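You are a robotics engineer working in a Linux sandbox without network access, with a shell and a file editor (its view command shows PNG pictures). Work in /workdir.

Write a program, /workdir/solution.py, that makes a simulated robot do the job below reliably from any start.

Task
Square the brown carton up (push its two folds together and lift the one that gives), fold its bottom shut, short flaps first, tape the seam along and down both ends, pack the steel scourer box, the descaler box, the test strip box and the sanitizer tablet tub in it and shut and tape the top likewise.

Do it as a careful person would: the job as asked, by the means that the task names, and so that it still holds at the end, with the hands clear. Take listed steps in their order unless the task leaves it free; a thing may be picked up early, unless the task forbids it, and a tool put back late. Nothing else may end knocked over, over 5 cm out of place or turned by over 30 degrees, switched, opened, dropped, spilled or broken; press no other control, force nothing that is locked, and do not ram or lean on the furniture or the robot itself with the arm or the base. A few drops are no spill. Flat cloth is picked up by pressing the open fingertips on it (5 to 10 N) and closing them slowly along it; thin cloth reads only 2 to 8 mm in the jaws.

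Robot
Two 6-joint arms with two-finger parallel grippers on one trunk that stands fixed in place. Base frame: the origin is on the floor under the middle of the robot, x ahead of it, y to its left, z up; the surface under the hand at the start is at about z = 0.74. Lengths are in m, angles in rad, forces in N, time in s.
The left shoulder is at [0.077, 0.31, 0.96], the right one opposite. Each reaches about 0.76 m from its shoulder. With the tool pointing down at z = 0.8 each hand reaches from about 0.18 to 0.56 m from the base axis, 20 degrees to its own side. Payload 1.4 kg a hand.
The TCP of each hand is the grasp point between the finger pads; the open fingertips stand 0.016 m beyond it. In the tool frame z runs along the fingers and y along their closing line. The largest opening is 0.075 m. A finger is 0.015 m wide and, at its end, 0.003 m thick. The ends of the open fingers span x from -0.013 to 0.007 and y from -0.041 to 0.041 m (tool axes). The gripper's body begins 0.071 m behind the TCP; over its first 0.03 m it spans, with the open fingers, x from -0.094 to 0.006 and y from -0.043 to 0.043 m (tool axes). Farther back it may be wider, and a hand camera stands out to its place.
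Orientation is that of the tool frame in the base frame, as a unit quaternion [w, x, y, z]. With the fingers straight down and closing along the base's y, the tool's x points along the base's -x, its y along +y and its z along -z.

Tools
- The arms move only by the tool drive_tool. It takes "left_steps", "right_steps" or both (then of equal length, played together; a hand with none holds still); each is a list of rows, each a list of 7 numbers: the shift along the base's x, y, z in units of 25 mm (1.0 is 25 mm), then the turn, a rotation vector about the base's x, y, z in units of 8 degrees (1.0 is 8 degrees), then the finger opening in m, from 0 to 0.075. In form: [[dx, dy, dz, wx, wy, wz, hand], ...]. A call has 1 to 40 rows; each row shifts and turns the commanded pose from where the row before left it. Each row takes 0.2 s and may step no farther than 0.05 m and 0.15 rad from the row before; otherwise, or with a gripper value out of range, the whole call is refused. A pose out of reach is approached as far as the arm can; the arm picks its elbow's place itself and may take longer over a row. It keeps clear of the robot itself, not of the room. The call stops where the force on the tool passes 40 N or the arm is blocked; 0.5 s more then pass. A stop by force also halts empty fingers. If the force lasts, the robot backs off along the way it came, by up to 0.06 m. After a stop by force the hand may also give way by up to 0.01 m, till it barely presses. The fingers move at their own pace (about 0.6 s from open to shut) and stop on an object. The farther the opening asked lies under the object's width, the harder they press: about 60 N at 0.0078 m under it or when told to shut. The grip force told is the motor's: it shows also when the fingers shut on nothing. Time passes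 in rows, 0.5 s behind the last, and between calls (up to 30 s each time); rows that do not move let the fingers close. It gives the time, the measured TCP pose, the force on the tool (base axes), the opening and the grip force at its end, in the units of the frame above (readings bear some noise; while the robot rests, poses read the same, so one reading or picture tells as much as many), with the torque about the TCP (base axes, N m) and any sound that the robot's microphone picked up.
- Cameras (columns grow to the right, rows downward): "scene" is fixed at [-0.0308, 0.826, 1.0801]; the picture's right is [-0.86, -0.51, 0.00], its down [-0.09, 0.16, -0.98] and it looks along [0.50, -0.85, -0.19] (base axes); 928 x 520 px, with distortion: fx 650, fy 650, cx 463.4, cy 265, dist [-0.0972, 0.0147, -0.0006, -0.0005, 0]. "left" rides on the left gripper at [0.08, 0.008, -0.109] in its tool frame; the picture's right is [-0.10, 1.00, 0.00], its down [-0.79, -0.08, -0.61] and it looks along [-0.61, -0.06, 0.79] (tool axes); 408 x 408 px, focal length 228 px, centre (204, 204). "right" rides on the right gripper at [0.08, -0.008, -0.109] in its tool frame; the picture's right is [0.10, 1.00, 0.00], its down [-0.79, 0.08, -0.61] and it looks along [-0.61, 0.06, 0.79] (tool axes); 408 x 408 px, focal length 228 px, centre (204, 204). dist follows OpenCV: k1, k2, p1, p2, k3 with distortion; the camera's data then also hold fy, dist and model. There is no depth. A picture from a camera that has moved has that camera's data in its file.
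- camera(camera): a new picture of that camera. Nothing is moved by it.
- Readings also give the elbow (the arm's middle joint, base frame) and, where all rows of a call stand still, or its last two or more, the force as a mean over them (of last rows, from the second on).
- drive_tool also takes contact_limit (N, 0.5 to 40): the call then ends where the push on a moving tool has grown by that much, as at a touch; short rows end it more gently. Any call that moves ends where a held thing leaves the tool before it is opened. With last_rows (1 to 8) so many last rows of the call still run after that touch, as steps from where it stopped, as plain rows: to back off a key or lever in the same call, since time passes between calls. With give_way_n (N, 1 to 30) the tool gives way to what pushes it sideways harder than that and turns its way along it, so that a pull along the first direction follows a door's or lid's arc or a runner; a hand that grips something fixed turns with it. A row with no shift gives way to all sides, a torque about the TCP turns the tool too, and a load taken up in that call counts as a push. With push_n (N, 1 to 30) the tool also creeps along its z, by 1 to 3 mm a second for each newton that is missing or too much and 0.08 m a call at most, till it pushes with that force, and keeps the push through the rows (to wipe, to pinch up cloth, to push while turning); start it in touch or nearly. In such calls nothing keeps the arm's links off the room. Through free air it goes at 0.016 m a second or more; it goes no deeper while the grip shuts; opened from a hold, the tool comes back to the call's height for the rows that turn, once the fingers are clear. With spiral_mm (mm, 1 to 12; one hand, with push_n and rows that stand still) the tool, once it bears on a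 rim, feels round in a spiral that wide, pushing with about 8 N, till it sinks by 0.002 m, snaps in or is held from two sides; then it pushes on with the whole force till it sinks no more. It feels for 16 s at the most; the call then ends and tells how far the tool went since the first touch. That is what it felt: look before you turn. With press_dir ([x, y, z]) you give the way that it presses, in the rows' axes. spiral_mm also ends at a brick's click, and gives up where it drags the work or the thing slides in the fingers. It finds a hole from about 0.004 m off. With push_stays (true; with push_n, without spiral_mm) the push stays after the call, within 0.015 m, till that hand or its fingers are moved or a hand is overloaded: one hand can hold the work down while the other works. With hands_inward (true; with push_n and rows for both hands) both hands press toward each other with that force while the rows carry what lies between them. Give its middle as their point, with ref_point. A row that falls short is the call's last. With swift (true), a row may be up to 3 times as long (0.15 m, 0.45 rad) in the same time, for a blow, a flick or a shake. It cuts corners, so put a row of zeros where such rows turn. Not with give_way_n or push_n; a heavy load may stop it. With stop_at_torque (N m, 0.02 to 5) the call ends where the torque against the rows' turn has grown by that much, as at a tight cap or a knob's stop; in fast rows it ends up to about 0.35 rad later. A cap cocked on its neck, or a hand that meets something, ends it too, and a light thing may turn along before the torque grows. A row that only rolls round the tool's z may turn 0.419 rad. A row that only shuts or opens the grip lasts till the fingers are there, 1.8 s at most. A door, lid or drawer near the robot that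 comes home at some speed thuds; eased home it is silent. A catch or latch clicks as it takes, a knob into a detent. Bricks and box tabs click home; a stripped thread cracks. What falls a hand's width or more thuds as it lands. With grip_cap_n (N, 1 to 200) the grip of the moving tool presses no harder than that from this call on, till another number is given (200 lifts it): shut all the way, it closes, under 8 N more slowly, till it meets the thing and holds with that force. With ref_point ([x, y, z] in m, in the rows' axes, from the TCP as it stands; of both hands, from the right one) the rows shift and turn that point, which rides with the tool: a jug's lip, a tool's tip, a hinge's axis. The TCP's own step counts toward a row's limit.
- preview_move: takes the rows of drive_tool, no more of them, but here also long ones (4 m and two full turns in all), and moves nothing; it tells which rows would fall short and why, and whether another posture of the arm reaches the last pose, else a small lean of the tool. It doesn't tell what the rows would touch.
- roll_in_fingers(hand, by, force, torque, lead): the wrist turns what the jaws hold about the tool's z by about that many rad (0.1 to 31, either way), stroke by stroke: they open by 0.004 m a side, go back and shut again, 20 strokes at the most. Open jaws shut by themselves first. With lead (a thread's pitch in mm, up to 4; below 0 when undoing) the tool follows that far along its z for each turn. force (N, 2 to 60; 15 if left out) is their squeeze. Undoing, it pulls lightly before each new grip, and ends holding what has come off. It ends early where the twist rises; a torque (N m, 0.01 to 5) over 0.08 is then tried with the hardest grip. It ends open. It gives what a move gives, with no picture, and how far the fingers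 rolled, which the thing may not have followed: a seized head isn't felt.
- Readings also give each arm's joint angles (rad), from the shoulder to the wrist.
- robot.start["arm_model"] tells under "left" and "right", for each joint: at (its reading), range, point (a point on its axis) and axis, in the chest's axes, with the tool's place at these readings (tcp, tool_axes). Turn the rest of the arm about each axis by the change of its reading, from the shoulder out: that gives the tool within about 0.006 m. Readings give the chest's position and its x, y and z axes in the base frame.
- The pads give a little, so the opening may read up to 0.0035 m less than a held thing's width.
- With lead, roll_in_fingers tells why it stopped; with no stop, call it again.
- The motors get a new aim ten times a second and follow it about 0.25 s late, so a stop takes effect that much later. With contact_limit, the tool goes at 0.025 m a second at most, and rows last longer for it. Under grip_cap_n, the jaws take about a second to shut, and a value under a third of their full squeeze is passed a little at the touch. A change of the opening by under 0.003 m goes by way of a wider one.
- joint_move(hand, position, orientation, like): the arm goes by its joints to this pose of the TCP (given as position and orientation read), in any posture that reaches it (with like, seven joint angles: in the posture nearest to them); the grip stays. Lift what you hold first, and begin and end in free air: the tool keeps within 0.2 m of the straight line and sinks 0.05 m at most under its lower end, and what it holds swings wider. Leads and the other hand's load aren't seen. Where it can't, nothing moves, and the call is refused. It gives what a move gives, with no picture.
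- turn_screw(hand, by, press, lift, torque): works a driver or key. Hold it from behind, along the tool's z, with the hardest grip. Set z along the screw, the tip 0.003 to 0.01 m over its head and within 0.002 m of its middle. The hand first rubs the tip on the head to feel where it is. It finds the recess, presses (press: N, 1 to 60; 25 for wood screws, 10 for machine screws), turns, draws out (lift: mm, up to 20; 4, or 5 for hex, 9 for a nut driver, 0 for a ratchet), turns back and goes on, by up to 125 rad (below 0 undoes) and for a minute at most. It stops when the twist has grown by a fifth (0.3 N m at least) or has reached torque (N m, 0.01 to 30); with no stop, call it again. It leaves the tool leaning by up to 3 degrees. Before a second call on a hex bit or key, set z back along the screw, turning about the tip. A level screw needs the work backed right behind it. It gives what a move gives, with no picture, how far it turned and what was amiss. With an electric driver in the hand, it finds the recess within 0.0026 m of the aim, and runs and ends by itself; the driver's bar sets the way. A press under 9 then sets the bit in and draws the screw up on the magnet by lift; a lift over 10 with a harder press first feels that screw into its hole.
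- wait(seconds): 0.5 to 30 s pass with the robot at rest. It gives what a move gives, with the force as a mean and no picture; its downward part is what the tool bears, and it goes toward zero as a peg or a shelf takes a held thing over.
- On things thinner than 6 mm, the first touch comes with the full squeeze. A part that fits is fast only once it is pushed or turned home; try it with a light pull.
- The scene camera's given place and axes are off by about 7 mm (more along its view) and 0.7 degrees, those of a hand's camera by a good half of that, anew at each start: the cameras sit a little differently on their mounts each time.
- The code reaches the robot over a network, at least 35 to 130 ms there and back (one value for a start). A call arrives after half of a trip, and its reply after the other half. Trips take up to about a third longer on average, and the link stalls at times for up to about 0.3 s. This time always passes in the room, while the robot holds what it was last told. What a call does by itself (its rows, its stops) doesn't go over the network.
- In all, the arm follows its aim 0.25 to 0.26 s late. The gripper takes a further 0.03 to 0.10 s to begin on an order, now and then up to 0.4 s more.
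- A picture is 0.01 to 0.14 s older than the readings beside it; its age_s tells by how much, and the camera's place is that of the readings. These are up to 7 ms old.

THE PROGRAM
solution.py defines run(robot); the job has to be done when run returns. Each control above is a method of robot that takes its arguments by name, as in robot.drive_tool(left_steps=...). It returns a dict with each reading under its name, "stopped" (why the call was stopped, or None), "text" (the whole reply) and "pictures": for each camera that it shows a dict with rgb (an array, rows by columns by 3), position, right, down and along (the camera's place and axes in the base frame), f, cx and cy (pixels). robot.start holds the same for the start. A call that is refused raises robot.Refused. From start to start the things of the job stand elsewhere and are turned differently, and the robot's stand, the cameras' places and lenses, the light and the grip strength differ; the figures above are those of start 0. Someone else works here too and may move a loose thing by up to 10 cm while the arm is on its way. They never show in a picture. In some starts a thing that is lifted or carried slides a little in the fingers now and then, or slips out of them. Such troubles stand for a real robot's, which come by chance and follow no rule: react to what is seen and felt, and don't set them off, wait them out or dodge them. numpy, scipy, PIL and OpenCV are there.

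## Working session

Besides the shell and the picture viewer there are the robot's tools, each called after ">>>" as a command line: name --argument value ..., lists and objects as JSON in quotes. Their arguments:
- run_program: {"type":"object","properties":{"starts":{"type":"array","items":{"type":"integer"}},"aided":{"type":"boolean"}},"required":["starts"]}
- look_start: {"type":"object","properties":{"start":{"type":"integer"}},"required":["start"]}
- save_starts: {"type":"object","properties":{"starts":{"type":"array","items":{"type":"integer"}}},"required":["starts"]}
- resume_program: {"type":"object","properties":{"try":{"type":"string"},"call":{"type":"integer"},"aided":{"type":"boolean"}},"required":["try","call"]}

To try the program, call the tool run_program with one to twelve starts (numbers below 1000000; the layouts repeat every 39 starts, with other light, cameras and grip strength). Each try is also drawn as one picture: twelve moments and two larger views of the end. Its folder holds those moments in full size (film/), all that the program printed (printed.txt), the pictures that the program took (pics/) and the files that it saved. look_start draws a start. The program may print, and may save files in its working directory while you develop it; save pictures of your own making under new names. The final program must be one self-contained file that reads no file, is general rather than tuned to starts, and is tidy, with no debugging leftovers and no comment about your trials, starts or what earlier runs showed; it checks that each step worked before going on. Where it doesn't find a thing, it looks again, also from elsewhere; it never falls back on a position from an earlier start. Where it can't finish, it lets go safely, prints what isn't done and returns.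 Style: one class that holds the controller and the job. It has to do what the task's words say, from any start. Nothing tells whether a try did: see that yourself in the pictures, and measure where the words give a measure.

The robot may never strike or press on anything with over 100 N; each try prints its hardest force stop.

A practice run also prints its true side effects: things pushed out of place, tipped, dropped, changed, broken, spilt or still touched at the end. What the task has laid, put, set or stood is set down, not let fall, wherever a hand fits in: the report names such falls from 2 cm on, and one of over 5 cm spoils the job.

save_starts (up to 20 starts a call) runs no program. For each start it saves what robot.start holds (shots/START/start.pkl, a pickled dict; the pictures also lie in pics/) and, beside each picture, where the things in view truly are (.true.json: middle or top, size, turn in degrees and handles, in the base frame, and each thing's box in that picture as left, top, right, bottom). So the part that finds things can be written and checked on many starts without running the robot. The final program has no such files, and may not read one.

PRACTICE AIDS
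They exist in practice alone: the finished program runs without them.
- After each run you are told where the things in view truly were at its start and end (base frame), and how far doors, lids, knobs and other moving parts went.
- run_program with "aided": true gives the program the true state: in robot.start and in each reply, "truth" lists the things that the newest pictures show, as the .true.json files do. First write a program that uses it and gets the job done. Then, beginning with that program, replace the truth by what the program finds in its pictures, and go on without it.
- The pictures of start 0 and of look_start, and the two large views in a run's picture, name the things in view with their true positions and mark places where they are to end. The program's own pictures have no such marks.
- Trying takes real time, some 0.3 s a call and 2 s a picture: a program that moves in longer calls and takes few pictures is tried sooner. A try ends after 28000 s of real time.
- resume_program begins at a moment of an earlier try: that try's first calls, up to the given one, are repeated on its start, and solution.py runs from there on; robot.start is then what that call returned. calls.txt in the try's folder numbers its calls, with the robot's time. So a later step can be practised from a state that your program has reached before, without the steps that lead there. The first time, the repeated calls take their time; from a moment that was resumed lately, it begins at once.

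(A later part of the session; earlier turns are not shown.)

>>> run_program --starts '[0,5,8,13,16,25,29,32,37]' --aided true

```text
start 0: the program ran to its end; ended at 241 s after 134 calls; force stops 3, the hardest at 40 N; side effects: none; picture: runs/058_start0/film.png
truly, at the start (base frame, m): brown carton middle [0.491, -0.115, 0.742], turned -90.0 degrees; steel scourer box middle [0.343, 0.089, 0.762], turned -90.0 degrees; brown carton inside top [0.441, -0.114, 0.828], turned -90.0 degrees; descaler box middle [0.61, 0.111, 0.758], turned -96.0 degrees; test strip box middle [0.467, 0.094, 0.753], turned -38.0 degrees; sanitizer tablet tub middle [0.708, 0.07, 0.762], turned 6.0 degrees; brown carton front bottom flap middle [0.392, -0.114, 0.742], turned to 0.0 degrees (shut 90.0, open 0.0); brown carton left bottom flap middle [0.396, -0.079, 0.749], turned to 0.0 degrees (shut 90.0, open 0.0); brown carton back bottom flap middle [0.391, -0.284, 0.752], turned to 0.0 degrees (shut 90.0, open 0.0); brown carton left wall middle [0.491, -0.079, 0.749], turned to 2.0 degrees (shut 90.0, open 0.0); brown carton right bottom flap middle [0.395, -0.319, 0.745], turned to -0.0 degrees (shut 90.0, open 0.0); brown carton back wall middle [0.49, -0.284, 0.752], turned to 178.0 degrees (shut 90.0, open 0.0); blue tea towel middle [0.482, 0.352, 0.764], its own corners [[0.42, 0.448, 0.742], [0.438, 0.317, 0.741], [0.462, 0.25, 0.742], [0.618, 0.431, 0.742]], 27% lying open; brown carton left top flap middle [0.586, -0.08, 0.749], turned to 0.0 degrees (shut 90.0, open 0.0); brown carton front top flap middle [0.589, -0.115, 0.742], turned to 0.0 degrees (shut 90.0, open 0.0); brown carton back top flap middle [0.589, -0.285, 0.752], turned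 to 0.0 degrees (shut 90.0, open 0.0)
truly, at the end (base frame, m): brown carton middle [0.48, -0.118, 0.742], turned -98.0 degrees; steel scourer box middle [0.342, 0.097, 0.762], turned -90.0 degrees; brown carton inside top [0.431, -0.111, 0.828], turned -98.0 degrees; descaler box middle [0.61, 0.111, 0.758], turned -96.0 degrees; test strip box middle [0.467, 0.094, 0.753], turned -38.0 degrees; sanitizer tablet tub middle [0.708, 0.07, 0.762], turned 6.0 degrees; brown carton back bottom flap middle [0.358, -0.267, 0.785], turned to 0.3 degrees (shut 90.0, open 0.0); brown carton back wall middle [0.456, -0.282, 0.786], turned to 166.4 degrees (shut 90.0, open 0.0); brown carton right bottom flap middle [0.357, -0.305, 0.762], turned to 0.4 degrees (shut 90.0, open 0.0); brown carton right wall middle [0.451, -0.319, 0.762], turned to 13.6 degrees (shut 90.0, open 0.0); brown carton back top flap middle [0.554, -0.296, 0.785], turned to 0.1 degrees (shut 90.0, open 0.0); brown carton left bottom flap middle [0.392, -0.067, 0.766], turned to -0.5 degrees (shut 90.0, open 0.0); brown carton right top flap middle [0.545, -0.333, 0.762], turned to 0.6 degrees (shut 90.0, open 0.0); brown carton left wall middle [0.486, -0.081, 0.766], turned to 13.6 degrees (shut 90.0, open 0.0); red tape gun middle [0.394, -0.581, 0.769], turned 42.0 degrees; brown carton left top flap middle [0.58, -0.095, 0.766], turned to -0.7 degrees (shut 90.0, open 0.0)
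truly, parts that move: brown carton front bottom flap turns from 90 (shut) to 0 (open) degrees: 0 at the start, 0 to 0.7 on the way, 0.7 at the end; brown carton left bottom flap turns from 90 (shut) to 0 (open) degrees: 0 at the start, -0.5 to 0.2 on the way, -0.5 at the end; brown carton back bottom flap turns from 90 (shut) to 0 (open) degrees: 0 at the start, 0 to 0.4 on the way, 0.3 at the end; brown carton left wall turns from 90 (shut) to 0 (open) degrees: 2 at the start, 2 to 60.7 on the way, 13.6 at the end; brown carton right bottom flap turns from 90 (shut) to 0 (open) degrees: -0 at the start, -0.2 to 0.4 on the way, 0.4 at the end; brown carton back wall turns from 90 (shut) to 0 (open) degrees: 178 at the start, 119.3 to 178 on the way, 166.4 at the end; brown carton left top flap turns from 90 (shut) to 0 (open) degrees: 0 at the start, -0.7 to 0.2 on the way, -0.7 at the end; brown carton front top flap turns from 90 (shut) to 0 (open) degrees: 0 at the start, 0 to 1 on the way, 0.9 at the end
51 square_up Trouble: the fold does not give.
77 square_up Trouble: a move was stopped (stopped in row 15 (left hand): the force on the tool passed its limit at 40 N (the readings are from after the stop); the commanded pose is now the measured one).
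101 square_up Trouble: a move was stopped (stopped in row 15 (left hand): the force on the tool passed its limit at 40 N (the readings are from after the stop); the commanded pose is now the measured one).
125 square_up Trouble: a move was stopped (stopped in row 15 (left hand): the force on the tool passed its limit at 40 N (the readings are from after the stop); the commanded pose is now the measured one).
END 134 squaring the carton up Failed('the carton does not stay square')

start 5: the program ran to its end; ended at 288 s after 129 calls; force stops 0; side effects: tape gun is still touched; picture: runs/058_start5/film.png
truly, at the start (base frame, m): brown carton middle [0.492, 0.012, 0.742], turned -111.0 degrees; steel scourer box middle [0.35, 0.253, 0.762], turned -80.0 degrees; brown carton inside top [0.446, 0.03, 0.828], turned -111.0 degrees; descaler box middle [0.56, 0.266, 0.758], turned 30.0 degrees; test strip box middle [0.441, 0.224, 0.753], turned -99.0 degrees; sanitizer tablet tub middle [0.748, 0.148, 0.762], turned 171.0 degrees; brown carton back bottom flap middle [0.338, -0.11, 0.752], turned to 0.0 degrees (shut 90.0, open 0.0); brown carton right bottom flap middle [0.328, -0.144, 0.745], turned to -0.0 degrees (shut 90.0, open 0.0); brown carton front bottom flap middle [0.4, 0.048, 0.742], turned to 0.0 degrees (shut 90.0, open 0.0); brown carton left bottom flap middle [0.416, 0.079, 0.749], turned to 0.0 degrees (shut 90.0, open 0.0); brown carton back wall middle [0.43, -0.146, 0.752], turned to 178.0 degrees (shut 90.0, open 0.0); brown carton left wall middle [0.505, 0.045, 0.749], turned to 2.0 degrees (shut 90.0, open 0.0); brown carton back top flap middle [0.522, -0.182, 0.752], turned to 0.0 degrees (shut 90.0,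 open 0.0); blue tea towel middle [0.482, 0.452, 0.764], its own corners [[0.42, 0.548, 0.742], [0.437, 0.417, 0.741], [0.462, 0.351, 0.742], [0.618, 0.532, 0.742]], 27% lying open; brown carton front top flap middle [0.584, -0.024, 0.742], turned to 0.0 degrees (shut 90.0, open 0.0); brown carton left top flap middle [0.593, 0.01, 0.749], turned to 0.0 degrees (shut 90.0, open 0.0)
truly, at the end (base frame, m): brown carton middle [0.211, -0.09, 0.874], turned -78.0 degrees; steel scourer box middle [0.35, 0.253, 0.762], turned -80.0 degrees; brown carton inside top [0.294, -0.072, 0.928], turned -78.0 degrees; descaler box middle [0.56, 0.266, 0.758], turned 30.0 degrees; test strip box middle [0.441, 0.224, 0.753], turned -99.0 degrees; sanitizer tablet tub middle [0.748, 0.148, 0.762], turned 171.0 degrees; red tape gun middle [0.328, -0.314, 1.149], turned -60.0 degrees; brown carton front bottom flap middle [0.235, -0.084, 0.963], turned to 42.0 degrees (shut 90.0, open 0.0); brown carton back bottom flap middle [0.378, -0.06, 0.981], turned to -1.4 degrees (shut 90.0, open 0.0); brown carton left bottom flap middle [0.277, 0.002, 0.922], turned to 99.2 degrees (shut 90.0, open 0.0); brown carton right bottom flap middle [0.312, -0.152, 0.931], turned to 89.5 degrees (shut 90.0, open 0.0); brown carton left wall middle [0.272, 0.044, 0.877], turned to 87.7 degrees (shut 90.0, open 0.0); brown carton back wall middle [0.382, -0.06, 0.883], turned to 92.3 degrees (shut 90.0, open 0.0); brown carton right wall middle [0.322, -0.194, 0.879], turned to 87.7 degrees (shut 90.0, open 0.0); brown carton left top flap middle [0.277, 0.044, 0.782], turned to 0.6 degrees (shut 90.0, open 0.0); brown carton front top flap middle [0.217, -0.09, 0.775], turned to 0.6 degrees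 (shut 90.0, open 0.0)
truly, parts that move: brown carton back bottom flap turns from 90 (shut) to 0 (open) degrees: 0 at the start, -1.4 to 13.9 on the way, -1.4 at the end; brown carton right bottom flap turns from 90 (shut) to 0 (open) degrees: -0 at the start, -0 to 161.2 on the way, 89.5 at the end; brown carton front bottom flap turns from 90 (shut) to 0 (open) degrees: 0 at the start, 0 to 83.2 on the way, 42 at the end; brown carton left bottom flap turns from 90 (shut) to 0 (open) degrees: 0 at the start, 0 to 164.5 on the way, 99.2 at the end; brown carton back wall turns from 90 (shut) to 0 (open) degrees: 178 at the start, 45 to 178 on the way, 92.3 at the end; brown carton left wall turns from 90 (shut) to 0 (open) degrees: 2 at the start, 2 to 135 on the way, 87.7 at the end; brown carton back top flap turns from 90 (shut) to 0 (open) degrees: 0 at the start, -0.9 to 1.2 on the way, -0.5 at the end; brown carton front top flap turns from 90 (shut) to 0 (open) degrees: 0 at the start, 0 to 1.1 on the way, 0.6 at the end
END 129 taping its bottom Failed('the carton cannot be made out')

start 8: the program ran to its end; ended at 132 s after 66 calls; force stops 1, the hardest at 40 N; side effects: none; picture: runs/058_start8/film.png
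truly, at the start (base frame, m): brown carton middle [0.39, -0.165, 0.742], turned -90.0 degrees; steel scourer box middle [0.263, 0.018, 0.762], turned 106.0 degrees; brown carton inside top [0.34, -0.165, 0.828], turned -90.0 degrees; descaler box middle [0.454, 0.034, 0.758], turned -130.0 degrees; test strip box middle [0.321, 0.119, 0.753], turned -21.0 degrees; sanitizer tablet tub middle [0.557, 0.027, 0.762], turned -147.0 degrees; brown carton front bottom flap middle [0.291, -0.165, 0.742], turned to 0.0 degrees (shut 90.0, open 0.0); brown carton left bottom flap middle [0.295, -0.13, 0.749], turned to 0.0 degrees (shut 90.0, open 0.0); brown carton back bottom flap middle [0.291, -0.335, 0.752], turned to 0.0 degrees (shut 90.0, open 0.0); brown carton left wall middle [0.39, -0.13, 0.749], turned to 2.0 degrees (shut 90.0, open 0.0); brown carton back wall middle [0.39, -0.335, 0.752], turned to 178.0 degrees (shut 90.0, open 0.0); brown carton front top flap middle [0.489, -0.165, 0.742], turned to 0.0 degrees (shut 90.0, open 0.0); brown carton left top flap middle [0.485, -0.13, 0.749], turned to 0.0 degrees (shut 90.0, open 0.0); brown carton back top flap middle [0.489, -0.335, 0.752], turned to 0.0 degrees (shut 90.0, open 0.0); blue tea towel middle [0.382, 0.302, 0.764], its own corners [[0.32, 0.398, 0.742], [0.338, 0.267, 0.741], [0.362, 0.2, 0.742], [0.518, 0.381, 0.742]], 27% lying open; red tape gun middle [0.399, -0.54, 0.769], turned 0.0 degrees
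truly, at the end (base frame, m): brown carton middle [0.38, -0.147, 0.764], turned -92.0 degrees; steel scourer box middle [0.262, 0.024, 0.762], turned 104.0 degrees; brown carton inside top [0.33, -0.161, 0.849], turned -92.0 degrees; descaler box middle [0.454, 0.034, 0.758], turned -130.0 degrees; test strip box middle [0.321, 0.119, 0.753], turned -21.0 degrees; sanitizer tablet tub middle [0.557, 0.027, 0.762], turned -147.0 degrees; brown carton left bottom flap middle [0.287, -0.11, 0.795], turned to -0.1 degrees (shut 90.0, open 0.0); brown carton left wall middle [0.381, -0.114, 0.795], turned to 13.7 degrees (shut 90.0, open 0.0); brown carton back bottom flap middle [0.275, -0.313, 0.777], turned to -0.1 degrees (shut 90.0, open 0.0); brown carton back wall middle [0.374, -0.317, 0.777], turned to 166.3 degrees (shut 90.0, open 0.0); brown carton front bottom flap middle [0.281, -0.143, 0.765], turned to 0.9 degrees (shut 90.0, open 0.0); brown carton left top flap middle [0.476, -0.117, 0.795], turned to -0.0 degrees (shut 90.0, open 0.0); brown carton front top flap middle [0.479, -0.15, 0.765], turned to 0.9 degrees (shut 90.0, open 0.0); brown carton back top flap middle [0.473, -0.321, 0.777], turned to 0.2 degrees (shut 90.0, open 0.0); red tape gun middle [0.378, -0.602, 0.769], turned 39.0 degrees
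truly, parts that move: brown carton front bottom flap turns from 90 (shut) to 0 (open) degrees: 0 at the start, 0 to 0.9 on the way, 0.9 at the end; brown carton left bottom flap turns from 90 (shut) to 0 (open) degrees: 0 at the start, -0.1 to 0.1 on the way, -0.1 at the end; brown carton back bottom flap turns from 90 (shut) to 0 (open) degrees: 0 at the start, -0.1 to 0 on the way, -0.1 at the end; brown carton left wall turns from 90 (shut) to 0 (open) degrees: 2 at the start, 2 to 55.4 on the way, 13.7 at the end; brown carton back wall turns from 90 (shut) to 0 (open) degrees: 178 at the start, 124.6 to 178 on the way, 166.3 at the end; brown carton front top flap turns from 90 (shut) to 0 (open) degrees: 0 at the start, 0 to 0.9 on the way, 0.9 at the end; brown carton left top flap turns from 90 (shut) to 0 (open) degrees: 0 at the start, 0 to 0 on the way, -0 at the end; brown carton back top flap turns from 90 (shut) to 0 (open) degrees: 0 at the start, 0 to 0.2 on the way, 0.2 at the end
53 square_up Trouble: a move was stopped (stopped in row 15 (left hand): the force on the tool passed its limit at 40 N (the readings are from after the stop); the commanded pose is now the measured one).
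END 66 squaring the carton up Failed('the carton cannot be made out')

start 13: the program ran to its end; ended at 253 s after 121 calls; force stops 2, the hardest at 43 N; side effects: none; picture: runs/058_start13/film.png
truly, at the start (base frame, m): steel scourer box middle [0.348, 0.128, 0.762], turned -85.0 degrees; brown carton inside top [0.305, -0.199, 0.828], turned -74.0 degrees; descaler box middle [0.537, 0.026, 0.758], turned -72.0 degrees; test strip box middle [0.356, 0.026, 0.753], turned 152.0 degrees; sanitizer tablet tub middle [0.712, 0.075, 0.762], turned 91.0 degrees; brown carton left wall middle [0.343, -0.151, 0.749], turned to 2.0 degrees (shut 90.0, open 0.0); brown carton left bottom flap middle [0.252, -0.177, 0.749], turned to 0.0 degrees (shut 90.0, open 0.0); brown carton front bottom flap middle [0.258, -0.212, 0.742], turned to 0.0 degrees (shut 90.0, open 0.0); brown carton left top flap middle [0.435, -0.125, 0.749], turned to 0.0 degrees (shut 90.0, open 0.0); brown carton front top flap middle [0.448, -0.158, 0.742], turned to 0.0 degrees (shut 90.0, open 0.0); brown carton back wall middle [0.4, -0.348, 0.752], turned to 178.0 degrees (shut 90.0, open 0.0); blue tea towel middle [0.432, 0.302, 0.764], its own corners [[0.37, 0.398, 0.742], [0.388, 0.267, 0.741], [0.412, 0.2, 0.742], [0.568, 0.381, 0.742]], 27% lying open; brown carton back bottom flap middle [0.305, -0.376, 0.752], turned to 0.0 degrees (shut 90.0, open 0.0); brown carton back top flap middle [0.495, -0.321, 0.752], turned to 0.0 degrees (shut 90.0, open 0.0); carton leaflet middle [0.737, -0.195, 0.873], turned -82.0 degrees; red tape gun middle [0.521, -0.521, 0.769], turned -8.0 degrees
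truly, at the end (base frame, m): brown carton middle [0.305, -0.008, 0.742], turned -72.0 degrees; steel scourer box middle [0.327, 0.219, 0.762], turned -71.0 degrees; brown carton inside top [0.258, -0.023, 0.828], turned -72.0 degrees; descaler box middle [0.537, 0.026, 0.758], turned -72.0 degrees; test strip box middle [0.345, 0.154, 0.753], turned -161.0 degrees; sanitizer tablet tub middle [0.712, 0.075, 0.762], turned 91.0 degrees; brown carton back bottom flap middle [0.262, -0.193, 0.795], turned to 0.1 degrees (shut 90.0, open 0.0); brown carton right bottom flap middle [0.278, -0.229, 0.767], turned to 0.2 degrees (shut 90.0, open 0.0); brown carton back wall middle [0.356, -0.162, 0.795], turned to 163.1 degrees (shut 90.0, open 0.0); brown carton left wall middle [0.293, 0.029, 0.77], turned to 16.9 degrees (shut 90.0, open 0.0); brown carton left bottom flap middle [0.203, -0.001, 0.77], turned to 0.9 degrees (shut 90.0, open 0.0); brown carton back top flap middle [0.45, -0.131, 0.795], turned to 0.1 degrees (shut 90.0, open 0.0); brown carton left top flap middle [0.383, 0.059, 0.77], turned to 0.3 degrees (shut 90.0, open 0.0); brown carton front bottom flap middle [0.211, -0.039, 0.742], turned to 0.0 degrees (shut 90.0, open 0.0)
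truly, parts that move: brown carton left wall turns from 90 (shut) to 0 (open) degrees: 2 at the start, 2 to 68.6 on the way, 16.9 at the end; brown carton left bottom flap turns from 90 (shut) to 0 (open) degrees: 0 at the start, -0.7 to 1.6 on the way, 0.9 at the end; brown carton front bottom flap turns from 90 (shut) to 0 (open) degrees: 0 at the start, -0.2 to 0.7 on the way, 0 at the end; brown carton left top flap turns from 90 (shut) to 0 (open) degrees: 0 at the start, 0 to 0.4 on the way, 0.3 at the end; brown carton front top flap turns from 90 (shut) to 0 (open) degrees: 0 at the start, 0 to 1 on the way, 0.6 at the end; brown carton back wall turns from 90 (shut) to 0 (open) degrees: 178 at the start, 111.4 to 178 on the way, 163.1 at the end; brown carton back bottom flap turns from 90 (shut) to 0 (open) degrees: 0 at the start, 0 to 0.1 on the way, 0.1 at the end; brown carton back top flap turns from 90 (shut) to 0 (open) degrees: 0 at the start, 0 to 0.1 on the way, 0.1 at the end
60 square_up Trouble: a move was stopped (stopped in row 3 (left hand): the force on the tool passed its limit at 43 N (the readings are from after the stop); the commanded pose is now the measured one).
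86 square_up Trouble: a move was stopped (stopped in row 3 (left hand): the force on the tool passed its limit at 43 N (the readings are from after the stop); the commanded pose is now the measured one).
END 121 squaring the carton up Failed('the carton cannot be made out')

start 16: the program ran to its end; ended at 206 s after 117 calls; force stops 2, the hardest at 40 N; side effects: none; picture: runs/058_start16/film.png
truly, at the start (base frame, m): brown carton middle [0.468, -0.086, 0.742], turned -83.0 degrees; steel scourer box middle [0.255, -0.062, 0.762], turned 60.0 degrees; brown carton inside top [0.419, -0.092, 0.828], turned -83.0 degrees; descaler box middle [0.629, 0.106, 0.758], turned 1.0 degrees; test strip box middle [0.274, 0.116, 0.753], turned 153.0 degrees; sanitizer tablet tub middle [0.525, 0.151, 0.762], turned 75.0 degrees; brown carton back bottom flap middle [0.39, -0.266, 0.752], turned to 0.0 degrees (shut 90.0, open 0.0); brown carton front bottom flap middle [0.37, -0.098, 0.742], turned to 0.0 degrees (shut 90.0, open 0.0); brown carton left bottom flap middle [0.369, -0.062, 0.749], turned to 0.0 degrees (shut 90.0, open 0.0); brown carton back wall middle [0.488, -0.254, 0.752], turned to 178.0 degrees (shut 90.0, open 0.0); brown carton left wall middle [0.464, -0.051, 0.749], turned to 2.0 degrees (shut 90.0, open 0.0); blue tea towel middle [0.382, 0.352, 0.764], its own corners [[0.32, 0.448, 0.742], [0.338, 0.317, 0.741], [0.362, 0.25, 0.742], [0.518, 0.431, 0.742]], 27% lying open; brown carton back top flap middle [0.586, -0.243, 0.752], turned to 0.0 degrees (shut 90.0, open 0.0); brown carton front top flap middle [0.566, -0.074, 0.742], turned to 0.0 degrees (shut 90.0, open 0.0); brown carton left top flap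 middle [0.558, -0.039, 0.749], turned to 0.0 degrees (shut 90.0, open 0.0); red tape gun middle [0.472, -0.453, 0.769], turned 5.0 degrees
truly, at the end (base frame, m): brown carton middle [0.446, -0.053, 0.772], turned -79.0 degrees; steel scourer box middle [0.254, -0.062, 0.762], turned 61.0 degrees; brown carton inside top [0.403, -0.084, 0.856], turned -79.0 degrees; descaler box middle [0.629, 0.106, 0.758], turned 1.0 degrees; test strip box middle [0.274, 0.116, 0.753], turned 153.0 degrees; sanitizer tablet tub middle [0.525, 0.151, 0.762], turned 75.0 degrees; brown carton left bottom flap middle [0.347, -0.042, 0.807], turned to -1.0 degrees (shut 90.0, open 0.0); brown carton left wall middle [0.44, -0.023, 0.805], turned to 14.3 degrees (shut 90.0, open 0.0); brown carton back bottom flap middle [0.384, -0.24, 0.776], turned to 0.1 degrees (shut 90.0, open 0.0); brown carton front bottom flap middle [0.35, -0.073, 0.774], turned to 1.7 degrees (shut 90.0, open 0.0); brown carton left top flap middle [0.533, -0.004, 0.805], turned to -0.8 degrees (shut 90.0, open 0.0); brown carton back wall middle [0.481, -0.221, 0.776], turned to 165.7 degrees (shut 90.0, open 0.0); brown carton right bottom flap middle [0.394, -0.27, 0.743], turned to 0.4 degrees (shut 90.0, open 0.0); brown carton front top flap middle [0.543, -0.033, 0.772], turned to 1.0 degrees (shut 90.0, open 0.0); brown carton back top flap middle [0.577, -0.201, 0.775], turned to 0.1 degrees (shut 90.0, open 0.0); red tape gun middle [0.381, -0.581, 0.769], turned 42.0 degrees
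truly, parts that move: brown carton back bottom flap turns from 90 (shut) to 0 (open) degrees: 0 at the start, 0 to 0.1 on the way, 0.1 at the end; brown carton front bottom flap turns from 90 (shut) to 0 (open) degrees: 0 at the start, 0 to 1.7 on the way, 1.7 at the end; brown carton left bottom flap turns from 90 (shut) to 0 (open) degrees: 0 at the start, -1 to 0.2 on the way, -1 at the end; brown carton back wall turns from 90 (shut) to 0 (open) degrees: 178 at the start, 124.6 to 178 on the way, 165.7 at the end; brown carton left wall turns from 90 (shut) to 0 (open) degrees: 2 at the start, 2 to 55.4 on the way, 14.3 at the end; brown carton back top flap turns from 90 (shut) to 0 (open) degrees: 0 at the start, 0 to 0.3 on the way, 0.1 at the end; brown carton front top flap turns from 90 (shut) to 0 (open) degrees: 0 at the start, 0 to 1 on the way, 1 at the end; brown carton left top flap turns from 90 (shut) to 0 (open) degrees: 0 at the start, -0.8 to 0 on the way, -0.8 at the end
52 square_up Trouble: the fold does not give.
78 square_up Trouble: a move was stopped (stopped in row 16 (left hand): the force on the tool passed its limit at 40 N (the readings are from after the stop); the commanded pose is now the measured one).
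104 square_up Trouble: a move was stopped (stopped in row 3 (left hand): the force on the tool passed its limit at 40 N (the readings are from after the stop); the commanded pose is now the measured one).
END 117 squaring the carton up Failed('the carton cannot be made out')

start 25: the program ran to its end; ended at 253 s after 137 calls; force stops 2, the hardest at 40 N; side effects: none; picture: runs/058_start25/film.png
truly, at the start (base frame, m): brown carton middle [0.306, -0.004, 0.742], turned -81.0 degrees; steel scourer box middle [0.275, 0.208, 0.762], turned 102.0 degrees; brown carton inside top [0.257, -0.011, 0.828], turned -81.0 degrees; descaler box middle [0.639, 0.211, 0.758], turned 98.0 degrees; test strip box middle [0.369, 0.237, 0.753], turned -56.0 degrees; sanitizer tablet tub middle [0.5, 0.185, 0.762], turned -10.0 degrees; brown carton left wall middle [0.301, 0.031, 0.749], turned to 2.0 degrees (shut 90.0, open 0.0); brown carton left bottom flap middle [0.207, 0.016, 0.749], turned to 0.0 degrees (shut 90.0, open 0.0); brown carton front bottom flap middle [0.209, -0.019, 0.742], turned to 0.0 degrees (shut 90.0, open 0.0); blue tea towel middle [0.382, 0.452, 0.764], its own corners [[0.32, 0.548, 0.742], [0.338, 0.417, 0.741], [0.362, 0.35, 0.742], [0.518, 0.531, 0.742]], 27% lying open; brown carton back wall middle [0.333, -0.171, 0.752], turned to 178.0 degrees (shut 90.0, open 0.0); brown carton back bottom flap middle [0.235, -0.187, 0.752], turned to 0.0 degrees (shut 90.0, open 0.0); brown carton left top flap middle [0.394, 0.046, 0.749], turned to 0.0 degrees (shut 90.0, open 0.0); brown carton front top flap middle [0.404, 0.012, 0.742], turned to 0.0 degrees (shut 90.0, open 0.0); brown carton back top flap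 middle [0.431, -0.156, 0.752], turned to 0.0 degrees (shut 90.0, open 0.0); red tape gun middle [0.413, -0.382, 0.769], turned -3.0 degrees
truly, at the end (base frame, m): steel scourer box middle [0.276, 0.214, 0.762], turned 102.0 degrees; brown carton inside top [0.261, 0.017, 0.828], turned -64.0 degrees; descaler box middle [0.639, 0.211, 0.758], turned 98.0 degrees; test strip box middle [0.367, 0.243, 0.753], turned -59.0 degrees; sanitizer tablet tub middle [0.5, 0.185, 0.762], turned -10.0 degrees; brown carton back bottom flap middle [0.286, -0.148, 0.804], turned to 0.2 degrees (shut 90.0, open 0.0); brown carton right bottom flap middle [0.307, -0.184, 0.771], turned to 0.4 degrees (shut 90.0, open 0.0); brown carton back wall middle [0.375, -0.106, 0.804], turned to 160.0 degrees (shut 90.0, open 0.0); brown carton left top flap middle [0.374, 0.116, 0.775], turned to -0.1 degrees (shut 90.0, open 0.0); brown carton right wall middle [0.393, -0.143, 0.771], turned to 20.0 degrees (shut 90.0, open 0.0); brown carton left wall middle [0.288, 0.075, 0.775], turned to 20.0 degrees (shut 90.0, open 0.0); brown carton back top flap middle [0.464, -0.063, 0.804], turned to 0.3 degrees (shut 90.0, open 0.0); brown carton front top flap middle [0.395, 0.081, 0.742], turned to 0.6 degrees (shut 90.0, open 0.0); brown carton left bottom flap middle [0.203, 0.034, 0.774], turned to 0.5 degrees (shut 90.0, open 0.0); brown carton front bottom flap middle [0.217, -0.005, 0.742], turned to 0.3 degrees (shut 90.0, open 0.0); blue tea towel middle [0.382, 0.452, 0.764], its own corners [[0.32, 0.548, 0.742], [0.338, 0.417, 0.741], [0.362, 0.35, 0.742], [0.518, 0.531, 0.742]], 27% lying open
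truly, parts that move: brown carton left wall turns from 90 (shut) to 0 (open) degrees: 2 at the start, 2 to 69 on the way, 20 at the end; brown carton left bottom flap turns from 90 (shut) to 0 (open) degrees: 0 at the start, -0.1 to 0.5 on the way, 0.5 at the end; brown carton front bottom flap turns from 90 (shut) to 0 (open) degrees: 0 at the start, 0 to 0.7 on the way, 0.3 at the end; brown carton back wall turns from 90 (shut) to 0 (open) degrees: 178 at the start, 111 to 178 on the way, 160 at the end; brown carton back bottom flap turns from 90 (shut) to 0 (open) degrees: 0 at the start, 0 to 0.2 on the way, 0.2 at the end; brown carton left top flap turns from 90 (shut) to 0 (open) degrees: 0 at the start, -0.1 to 0 on the way, -0.1 at the end; brown carton front top flap turns from 90 (shut) to 0 (open) degrees: 0 at the start, 0 to 0.8 on the way, 0.6 at the end; brown carton back top flap turns from 90 (shut) to 0 (open) degrees: 0 at the start, 0 to 0.3 on the way, 0.3 at the end
51 square_up Trouble: a move was stopped (stopped in row 15 (left hand): the force on the tool passed its limit at 40 N (the readings are from after the stop); the commanded pose is now the measured one).
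81 square_up Trouble: a move was stopped (stopped in row 4 (left hand): the force on the tool passed its limit at 40 N (the readings are from after the stop); the commanded pose is now the measured one).
108 square_up Trouble: a move was stopped (out of reach).
128 square_up Trouble: the fingertip has passed over the fold.
END 137 squaring the carton up Failed('the carton does not stay square')

start 29: the program ran to its end; ended at 236 s after 104 calls; force stops 0; side effects: none; picture: runs/058_start29/film.png
truly, at the start (base frame, m): steel scourer box middle [0.348, 0.096, 0.762], turned 107.0 degrees; brown carton inside top [0.505, -0.121, 0.828], turned -124.0 degrees; descaler box middle [0.575, 0.098, 0.758], turned -128.0 degrees; test strip box middle [0.471, 0.094, 0.753], turned -123.0 degrees; sanitizer tablet tub middle [0.709, 0.046, 0.762], turned -125.0 degrees; brown carton back bottom flap middle [0.37, -0.235, 0.752], turned to 0.0 degrees (shut 90.0, open 0.0); brown carton right bottom flap middle [0.353, -0.266, 0.745], turned to -0.0 degrees (shut 90.0, open 0.0); brown carton back wall middle [0.452, -0.29, 0.752], turned to 178.0 degrees (shut 90.0, open 0.0); brown carton front bottom flap middle [0.464, -0.094, 0.742], turned to 0.0 degrees (shut 90.0, open 0.0); brown carton left bottom flap middle [0.487, -0.067, 0.749], turned to 0.0 degrees (shut 90.0, open 0.0); blue tea towel middle [0.482, 0.352, 0.764], its own corners [[0.42, 0.448, 0.742], [0.438, 0.317, 0.741], [0.462, 0.25, 0.742], [0.618, 0.431, 0.742]], 27% lying open; brown carton left wall middle [0.566, -0.12, 0.749], turned to 2.0 degrees (shut 90.0, open 0.0); brown carton back top flap middle [0.534, -0.345, 0.752], turned to 0.0 degrees (shut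 90.0, open 0.0); brown carton front top flap middle [0.629, -0.204, 0.742], turned to 0.0 degrees (shut 90.0, open 0.0); brown carton left top flap middle [0.645, -0.172, 0.749], turned to 0.0 degrees (shut 90.0, open 0.0)
truly, at the end (base frame, m): brown carton middle [0.26, -0.191, 0.877], turned -101.0 degrees; steel scourer box middle [0.348, 0.096, 0.762], turned 107.0 degrees; brown carton inside top [0.344, -0.208, 0.929], turned -101.0 degrees; descaler box middle [0.575, 0.098, 0.758], turned -128.0 degrees; test strip box middle [0.471, 0.094, 0.753], turned -123.0 degrees; sanitizer tablet tub middle [0.709, 0.046, 0.762], turned -125.0 degrees; brown carton front bottom flap middle [0.291, -0.198, 0.96], turned to 51.8 degrees (shut 90.0, open 0.0); brown carton right bottom flap middle [0.329, -0.285, 0.924], turned to 98.6 degrees (shut 90.0, open 0.0); brown carton back bottom flap middle [0.394, -0.217, 0.963], turned to 52.6 degrees (shut 90.0, open 0.0); brown carton right wall middle [0.323, -0.327, 0.879], turned to 90.2 degrees (shut 90.0, open 0.0); brown carton left bottom flap middle [0.359, -0.13, 0.925], turned to 98.9 degrees (shut 90.0, open 0.0); brown carton left wall middle [0.369, -0.088, 0.88], turned to 90.2 degrees (shut 90.0, open 0.0); brown carton back wall middle [0.431, -0.223, 0.882], turned to 89.8 degrees (shut 90.0, open 0.0); brown carton front top flap middle [0.264, -0.192, 0.778], turned to 0.4 degrees (shut 90.0, open 0.0); brown carton right top flap middle [0.325, -0.327, 0.784], turned to 0.4 degrees (shut 90.0, open 0.0); brown carton left top flap middle [0.371, -0.089, 0.785], turned to 1.6 degrees (shut 90.0, open 0.0)
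truly, parts that move: brown carton back bottom flap turns from 90 (shut) to 0 (open) degrees: 0 at the start, -1.5 to 90.7 on the way, 52.6 at the end; brown carton right bottom flap turns from 90 (shut) to 0 (open) degrees: -0 at the start, -0 to 163.1 on the way, 98.6 at the end; brown carton back wall turns from 90 (shut) to 0 (open) degrees: 178 at the start, 45 to 178 on the way, 89.8 at the end; brown carton front bottom flap turns from 90 (shut) to 0 (open) degrees: 0 at the start, -1.5 to 90.2 on the way, 51.8 at the end; brown carton left bottom flap turns from 90 (shut) to 0 (open) degrees: 0 at the start, 0 to 163.2 on the way, 98.9 at the end; brown carton left wall turns from 90 (shut) to 0 (open) degrees: 2 at the start, 2 to 135 on the way, 90.2 at the end; brown carton back top flap turns from 90 (shut) to 0 (open) degrees: 0 at the start, 0 to 1.5 on the way, 1 at the end; brown carton front top flap turns from 90 (shut) to 0 (open) degrees: 0 at the start, 0 to 0.6 on the way, 0.4 at the end
END 104 folding its bottom shut Failed('the carton cannot be made out')

start 32: the program ran to its end; ended at 269 s after 144 calls; force stops 3, the hardest at 40 N; side effects: none; picture: runs/058_start32/film.png
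truly, at the start (base frame, m): steel scourer box middle [0.241, 0.044, 0.762], turned -86.0 degrees; brown carton inside top [0.281, -0.178, 0.828], turned -65.0 degrees; descaler box middle [0.481, 0.042, 0.758], turned -20.0 degrees; test strip box middle [0.357, 0.085, 0.753], turned 67.0 degrees; sanitizer tablet tub middle [0.632, 0.037, 0.762], turned -92.0 degrees; blue tea towel middle [0.382, 0.302, 0.764], its own corners [[0.32, 0.398, 0.742], [0.337, 0.267, 0.741], [0.362, 0.201, 0.742], [0.518, 0.382, 0.742]], 27% lying open; brown carton left wall middle [0.311, -0.125, 0.749], turned to 2.0 degrees (shut 90.0, open 0.0); brown carton left bottom flap middle [0.226, -0.165, 0.749], turned to 0.0 degrees (shut 90.0, open 0.0); brown carton front bottom flap middle [0.237, -0.199, 0.742], turned to 0.0 degrees (shut 90.0, open 0.0); brown carton left top flap middle [0.397, -0.085, 0.749], turned to 0.0 degrees (shut 90.0, open 0.0); brown carton front top flap middle [0.416, -0.115, 0.742], turned to 0.0 degrees (shut 90.0, open 0.0); brown carton back wall middle [0.398, -0.31, 0.752], turned to 178.0 degrees (shut 90.0, open 0.0); brown carton back bottom flap middle [0.309, -0.352, 0.752], turned to 0.0 degrees (shut 90.0, open 0.0); brown carton right wall middle [0.413, -0.342, 0.745], turned to 2.0 degrees (shut 90.0, open 0.0); brown carton right bottom flap middle [0.327, -0.383, 0.745], turned to -0.0 degrees (shut 90.0, open 0.0); brown carton back top flap middle [0.488, -0.269, 0.752], turned to 0.0 degrees (shut 90.0, open 0.0)
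truly, at the end (base frame, m): brown carton middle [0.331, -0.097, 0.765], turned -54.0 degrees; steel scourer box middle [0.24, 0.045, 0.762], turned -86.0 degrees; brown carton inside top [0.301, -0.14, 0.85], turned -54.0 degrees; descaler box middle [0.481, 0.042, 0.758], turned -20.0 degrees; test strip box middle [0.382, 0.086, 0.753], turned 57.0 degrees; sanitizer tablet tub middle [0.632, 0.037, 0.762], turned -92.0 degrees; brown carton left wall middle [0.311, -0.07, 0.801], turned to 17.8 degrees (shut 90.0, open 0.0); brown carton left top flap middle [0.387, -0.014, 0.802], turned to -0.2 degrees (shut 90.0, open 0.0); brown carton back bottom flap middle [0.352, -0.292, 0.789], turned to -0.5 degrees (shut 90.0, open 0.0); brown carton left bottom flap middle [0.235, -0.127, 0.801], turned to 0.5 degrees (shut 90.0, open 0.0); brown carton back wall middle [0.431, -0.234, 0.788], turned to 162.2 degrees (shut 90.0, open 0.0); brown carton front top flap middle [0.41, -0.039, 0.765], turned to 0.5 degrees (shut 90.0, open 0.0); brown carton front bottom flap middle [0.251, -0.156, 0.765], turned to 0.4 degrees (shut 90.0, open 0.0); brown carton right bottom flap middle [0.375, -0.317, 0.752], turned to 0.5 degrees (shut 90.0, open 0.0); brown carton right wall middle [0.451, -0.26, 0.752], turned to 17.8 degrees (shut 90.0, open 0.0); brown carton back top flap middle [0.511, -0.175, 0.789], turned to -0.6 degrees (shut 90.0, open 0.0)
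truly, parts that move: brown carton left wall turns from 90 (shut) to 0 (open) degrees: 2 at the start, 2 to 60 on the way, 17.8 at the end; brown carton left bottom flap turns from 90 (shut) to 0 (open) degrees: 0 at the start, 0 to 1.3 on the way, 0.5 at the end; brown carton front bottom flap turns from 90 (shut) to 0 (open) degrees: 0 at the start, 0 to 0.9 on the way, 0.4 at the end; brown carton left top flap turns from 90 (shut) to 0 (open) degrees: 0 at the start, -0.3 to 0.3 on the way, -0.2 at the end; brown carton front top flap turns from 90 (shut) to 0 (open) degrees: 0 at the start, 0 to 1.2 on the way, 0.5 at the end; brown carton back wall turns from 90 (shut) to 0 (open) degrees: 178 at the start, 120.1 to 178 on the way, 162.2 at the end; brown carton back bottom flap turns from 90 (shut) to 0 (open) degrees: 0 at the start, -0.6 to 0.1 on the way, -0.5 at the end; brown carton right wall turns from 90 (shut) to 0 (open) degrees: 2 at the start, 2 to 60 on the way, 17.8 at the end
54 square_up Trouble: the fold does not give.
81 square_up Trouble: a move was stopped (stopped in row 6 (left hand): the force on the tool passed its limit at 40 N (the readings are from after the stop); the commanded pose is now the measured one).
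106 square_up Trouble: a move was stopped (stopped in row 15 (left hand): the force on the tool passed its limit at 40 N (the readings are from after the stop); the commanded pose is now the measured one).
131 square_up Trouble: a move was stopped (stopped in row 15 (left hand): the force on the tool passed its limit at 40 N (the readings are from after the stop); the commanded pose is now the measured one).
END 144 squaring the carton up Failed('the carton cannot be made out')

start 37: the program ran to its end; ended at 234 s after 130 calls; force stops 4, the hardest at 41 N; side effects: none; picture: runs/058_start37/film.png
truly, at the start (base frame, m): brown carton middle [0.407, -0.02, 0.742], turned -66.0 degrees; steel scourer box middle [0.335, 0.198, 0.762], turned 70.0 degrees; brown carton inside top [0.362, -0.04, 0.828], turned -66.0 degrees; descaler box middle [0.487, 0.2, 0.758], turned -79.0 degrees; test strip box middle [0.415, 0.21, 0.753], turned -94.0 degrees; sanitizer tablet tub middle [0.576, 0.108, 0.762], turned 119.0 degrees; brown carton front bottom flap middle [0.317, -0.06, 0.742], turned to 0.0 degrees (shut 90.0, open 0.0); brown carton left bottom flap middle [0.306, -0.026, 0.749], turned to 0.0 degrees (shut 90.0, open 0.0); brown carton back bottom flap middle [0.385, -0.215, 0.752], turned to 0.0 degrees (shut 90.0, open 0.0); brown carton left wall middle [0.393, 0.012, 0.749], turned to 2.0 degrees (shut 90.0, open 0.0); brown carton right bottom flap middle [0.403, -0.246, 0.745], turned to -0.0 degrees (shut 90.0, open 0.0); brown carton back wall middle [0.476, -0.175, 0.752], turned to 178.0 degrees (shut 90.0, open 0.0); brown carton right wall middle [0.49, -0.208, 0.745], turned to 2.0 degrees (shut 90.0, open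 0.0); brown carton left top flap middle [0.48, 0.05, 0.749], turned to 0.0 degrees (shut 90.0, open 0.0); brown carton front top flap middle [0.498, 0.02, 0.742], turned to 0.0 degrees (shut 90.0, open 0.0); brown carton back top flap middle [0.566, -0.136, 0.752], turned to 0.0 degrees (shut 90.0, open 0.0)
truly, at the end (base frame, m): brown carton middle [0.372, -0.028, 0.742], turned -67.0 degrees; steel scourer box middle [0.332, 0.199, 0.762], turned 67.0 degrees; brown carton inside top [0.326, -0.047, 0.828], turned -67.0 degrees; descaler box middle [0.485, 0.203, 0.758], turned -82.0 degrees; test strip box middle [0.415, 0.21, 0.753], turned -94.0 degrees; sanitizer tablet tub middle [0.576, 0.108, 0.762], turned 119.0 degrees; brown carton back bottom flap middle [0.345, -0.22, 0.778], turned to 0.2 degrees (shut 90.0, open 0.0); brown carton right bottom flap middle [0.363, -0.253, 0.758], turned to 0.5 degrees (shut 90.0, open 0.0); brown carton back wall middle [0.436, -0.182, 0.778], turned to 169.1 degrees (shut 90.0, open 0.0); brown carton right wall middle [0.451, -0.216, 0.758], turned to 10.9 degrees (shut 90.0, open 0.0); brown carton left top flap middle [0.445, 0.043, 0.762], turned to 0.0 degrees (shut 90.0, open 0.0); brown carton left wall middle [0.358, 0.006, 0.762], turned to 10.9 degrees (shut 90.0, open 0.0); brown carton front top flap middle [0.463, 0.01, 0.742], turned to 0.7 degrees (shut 90.0, open 0.0); brown carton back top flap middle [0.528, -0.144, 0.778], turned to 0.0 degrees (shut 90.0, open 0.0); brown carton left bottom flap middle [0.27, -0.031, 0.762], turned to -0.1 degrees (shut 90.0, open 0.0); brown carton right top flap middle [0.538, -0.179, 0.758], turned to 0.4 degrees (shut 90.0, open 0.0)
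truly, parts that move: brown carton front bottom flap turns from 90 (shut) to 0 (open) degrees: 0 at the start, 0 to 1.1 on the way, 0.8 at the end; brown carton left bottom flap turns from 90 (shut) to 0 (open) degrees: 0 at the start, -0.5 to 0 on the way, -0.1 at the end; brown carton back bottom flap turns from 90 (shut) to 0 (open) degrees: 0 at the start, 0 to 0.2 on the way, 0.2 at the end; brown carton left wall turns from 90 (shut) to 0 (open) degrees: 2 at the start, 2 to 59.3 on the way, 10.9 at the end; brown carton right bottom flap turns from 90 (shut) to 0 (open) degrees: -0 at the start, -0 to 0.5 on the way, 0.5 at the end; brown carton back wall turns from 90 (shut) to 0 (open) degrees: 178 at the start, 120.7 to 178 on the way, 169.1 at the end; brown carton right wall turns from 90 (shut) to 0 (open) degrees: 2 at the start, 2 to 59.3 on the way, 10.9 at the end; brown carton left top flap turns from 90 (shut) to 0 (open) degrees: 0 at the start, -0.1 to 0.9 on the way, 0 at the end
57 square_up Trouble: a move was stopped (stopped in row 15 (left hand): the force on the tool passed its limit at 41 N (the readings are from after the stop); the commanded pose is now the measured one).
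82 square_up Trouble: a move was stopped (stopped in row 15 (left hand): the force on the tool passed its limit at 40 N (the readings are from after the stop); the commanded pose is now the measured one).
108 square_up Trouble: a move was stopped (stopped in row 4 (left hand): the force on the tool passed its limit at 40 N (the readings are from after the stop); the commanded pose is now the measured one).
121 square_up Trouble: a move was stopped (stopped in row 7 (left hand): the force on the tool passed its limit at 40 N (the readings are from after the stop); the commanded pose is now the measured one).
END 130 squaring the carton up Failed('the carton does not stay square')
```

```bash
cd /workdir; for s in 8 0 29; do echo "--- $s"; cut -c1-210 runs/058_start$s/log.txt | grep -v heard | sed -n '/== 2/,$p' | grep -v '^ *File\|^    [a-z]\|^Trace' | head -32; done
```

```text
--- 8
== 2 squaring the carton up
   36 plan plan_squaring -0.0195 -0.03 1.16e-07 20.4 -33 -2.1 21 -35.9 -3.58 28.3 -0.0814 5.55 | 0.19 0.6s 
   38 square_up 1 2 l [-4, 1, 3] r [-1, 1, 1]
   48 found [-4, 4, 0] [-2, 1, -1] notch [0, 0, 1]
   49 square_up 3 6 l [-1, -5, 5] r [-4, 1, -4]
   50 square_up 6 9 l [-1, -3, 4] r [-1, -1, 0]
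  >> 51 stopped in row 15 (left hand): the force on the tool passed its limit at 40 N (the readings are from after the stop); the commanded pose is now the measured one
   53 FAILED square_up a move was stopped (stopped in row 15 (left hand): the force on the tool passed its limit at 40 N (the readings are from after the stop); the commanded pose is now the measured one) [('sq
   62 carton False 103 0.32 0.3s at [393, -248] [-90, -90, 2] [0, 0, 0, 0] moved [0, 0] 0
   62    true: err [16, -16] [2, -12] z 7 {'left wall': 14}
   66 carton False 99 0.32 0.5s at [393, -248] [-90, -90, 2] [0, 0, 0, 0] moved [0, 0] 0
   66    true: err [16, -16] [2, -12] z 7 {'left wall': 14}
         ~~~~~~^^^
                                 ~~~~~~~^^^^^^^^
                                                    ~~~~^^^^
    ~~~~~~~~~~~~~~~~^^^^^^^^^^^^^^^^^^^^^^^^^^^^^^^^^^^^^^^^^^^^^^^^^^^^^^^^^^^^^
<run_path>.Failed: the carton cannot be made out

--- 0
== 2 squaring the carton up
   36 plan plan_squaring 0.00392 -0.03 -0.415 15 -32.7 -2.13 21 -35.9 -0.00701 5.06 -0.0245 5.2 | 0.04 0.3s 
   38 square_up 1 2 l [0, -1, 2] r [0, 0, 0]
   48 found [-1, 0, 0] [-2, 1, -4] notch [0, 0, 0]
   49 square_up 3 6 l [1, -5, 4] r [-2, 2, -12]
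   50 square_up 6 9 l [1, -2, 3] r [2, -19, -10]
   51 square_up 0 None l [1, -3, 3] r [-6, -3, -2]
   51 FAILED square_up the fold does not give [('square_up', 1047)]
   60 carton True 298 0.85 0.4s at [492, -200] [-91, -90, 0] [0, 0, -1, 0] moved [0, -7] -1
   60    true: err [1, 5] [0, -2] z 1 {}
   60 plan plan_squaring 4.8e-05 -0.03 -0.0082 20.5 -33 -2.13 21 -35.9 0 5 0 5 | 0.04 0.3s 
   62 square_up 1 2 l [0, 1, 2] r [-2, 0, 1]
   72 found [1, 4, 0] [-3, 4, 2] notch [0, 0, 7]
   73 square_up 3 6 l [0, -5, 4] r [-2, 3, -6]
   74 square_up 6 9 l [0, -1, 2] r [-6, -1, -6]
  >> 75 stopped in row 15 (left hand): the force on the tool passed its limit at 40 N (the readings are from after the stop); the commanded pose is now the measured one
   77 FAILED square_up a move was stopped (stopped in row 15 (left hand): the force on the tool passed its limit at 40 N (the readings are from after the stop); the commanded pose is now the measured one) [('sq
   86 carton True 207 0.78 0.4s at [481, -188] [-91, -90, 3] [0, 0, -2, -1] moved [-10, 13] 0
   86    true: err [0, 5] [0, -2] z 0 {'left wall': 5}
   86 plan plan_squaring -0.0106 -0.03 1.54 21.2 -31.3 -2.09 21 -35.9 0 5 0 5 | 0.13 0.6s 
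   88 square_up 1 2 l [-1, 2, 1] r [-1, 0, -1]
   96 found [-1, 6, 0] [-2, 9, -5] notch [0, 0, -2]
   97 square_up 3 6 l [1, -6, 4] r [-1, 3, -5]
   98 square_up 6 9 l [1, -3, 3] r [-2, 23, 0]
  >> 99 stopped in row 15 (left hand): the force on the tool passed its limit at 40 N (the readings are from after the stop); the commanded pose is now the measured one
   101 FAILED square_up a move was stopped (stopped in row 15 (left hand): the force on the tool passed its limit at 40 N (the readings are from after the stop); the commanded pose is now the measured one) [('s
   110 carton True 215 0.78 0.4s at [475, -170] [-84, -90, 8] [0, 0, -1, -1] moved [-6, 18] 7
   110    true: err [-1, 7] [0, -2] z 0 {'left wall': 10}
   110 plan plan_squaring -0.00473 -0.03 0.166 20.8 -32.1 -2.13 21 -35.9 8.94e-25 5 1.37e-20 5 | 0.05 0.3s 
   112 square_up 1 2 l [-1, 1, 2] r [-1, 0, 0]
   120 found [-1, 5, 0] [-3, 8, -6] notch [0, 0, -2]
   121 square_up 3 6 l [1, -4, 4] r [0, 4, 0]
--- 29
== 2 squaring the carton up
   36 plan plan_squaring -0.024 -0.054 10 33.9 -27 0.142 42.5 -41.1 0 5 0 5 | 0.32 1.0s 
   38 square_up 1 2 l [-2, -3, 4] r [-3, 0, 0]
   46 found [-2, -3, 0] [-2, -3, -1] notch [0, 0, 1]
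   47 square_up 3 6 l [2, -1, 5] r [3, 7, -5]
   48 square_up 6 9 l [4, 1, 5] r [-3, 2, -6]
   49 square_up 9 12 l [17, 22, 0] r [-1, 7, -10]
   50 square_up 12 15 l [13, 16, -4] r [-13, -7, -1]
   51 square_up 15 19 l [-1, 0, 0] r [-8, -7, -5]
   53 square_up 19 None l [0, 0, 0] r [2, 2, -2]
   58 carton True 201 0.76 0.4s at [473, -233] [-118, -90, 92] [0, -1, 1, 3] moved [-28, -15] 6
   58    true: err [-1, 2] [0, 0] z 0 {'left wall': 92}
   58 item descaler True find_carton [545, 97] 141  moved [-34, -1] err [-30, -1] 89
CK 3 58 t=133
== 3 turning its bottom up
   58 plan roll_over 26.9 45.4 29.5 -42.7 11.9 27.4 -41.1 15.8 | 0.06 0.3s 
   60 roll_over 1 2 l [-1, 1, 0] r [-5, 1, -3]
   61 roll_over 2 4 l [-1, 0, 1] r [-1, 0, 0]
   62 roll_over 4 9 l [6, -4, -4] r [-12, 18, 3]
   63 roll_over 9 12 l [0, 0, -3] r [0, 3, 2]
   64 roll_over 12 None l [0, -1, -1] r [-2, 2, -1]
   68 carton True 199 0.57 0.5s at [339, -208] [-101, -180, 95] [-2, 12, 5, 4] moved [-61, -8] -27
   68    true: err [0, 9] [0, -4] z -3 {'left wall': 99}
CK 4 68 t=158
== 4 folding its bottom shut
   68 plan fold_short_flaps 28.6 -4.26 3.89 76.1 32.3 28.3 27.6 -32.2 3.2 77.5 -14 -17.1 | 0.14 0.6s 
   70 fold_short_flaps 1 8 l [2, 4, -2] r [-6, -1, -1]
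   72 fold_short_flaps 8 None l [0, -2, 0] r [0, -1, -2]
   76 carton False 215 0.51 0.3s at [339, -208] [-101, -180, 95] [0, 90, 0, 90] moved [0, 0] 0
   76    true: err [-4, 1] [-1, 5] z -3 {'left b': 99, 'left wall': 91, 'right b': 99}
   80 carton True 192 0.59 0.3s at [343, -210] [-100, -180, 94] [-7, 90, 2, 90] moved [5, -2] 1
   80    true: err [1, -1] [0, 3] z -3 {'left b': 99, 'left wall': 91, 'right b': 99}
```

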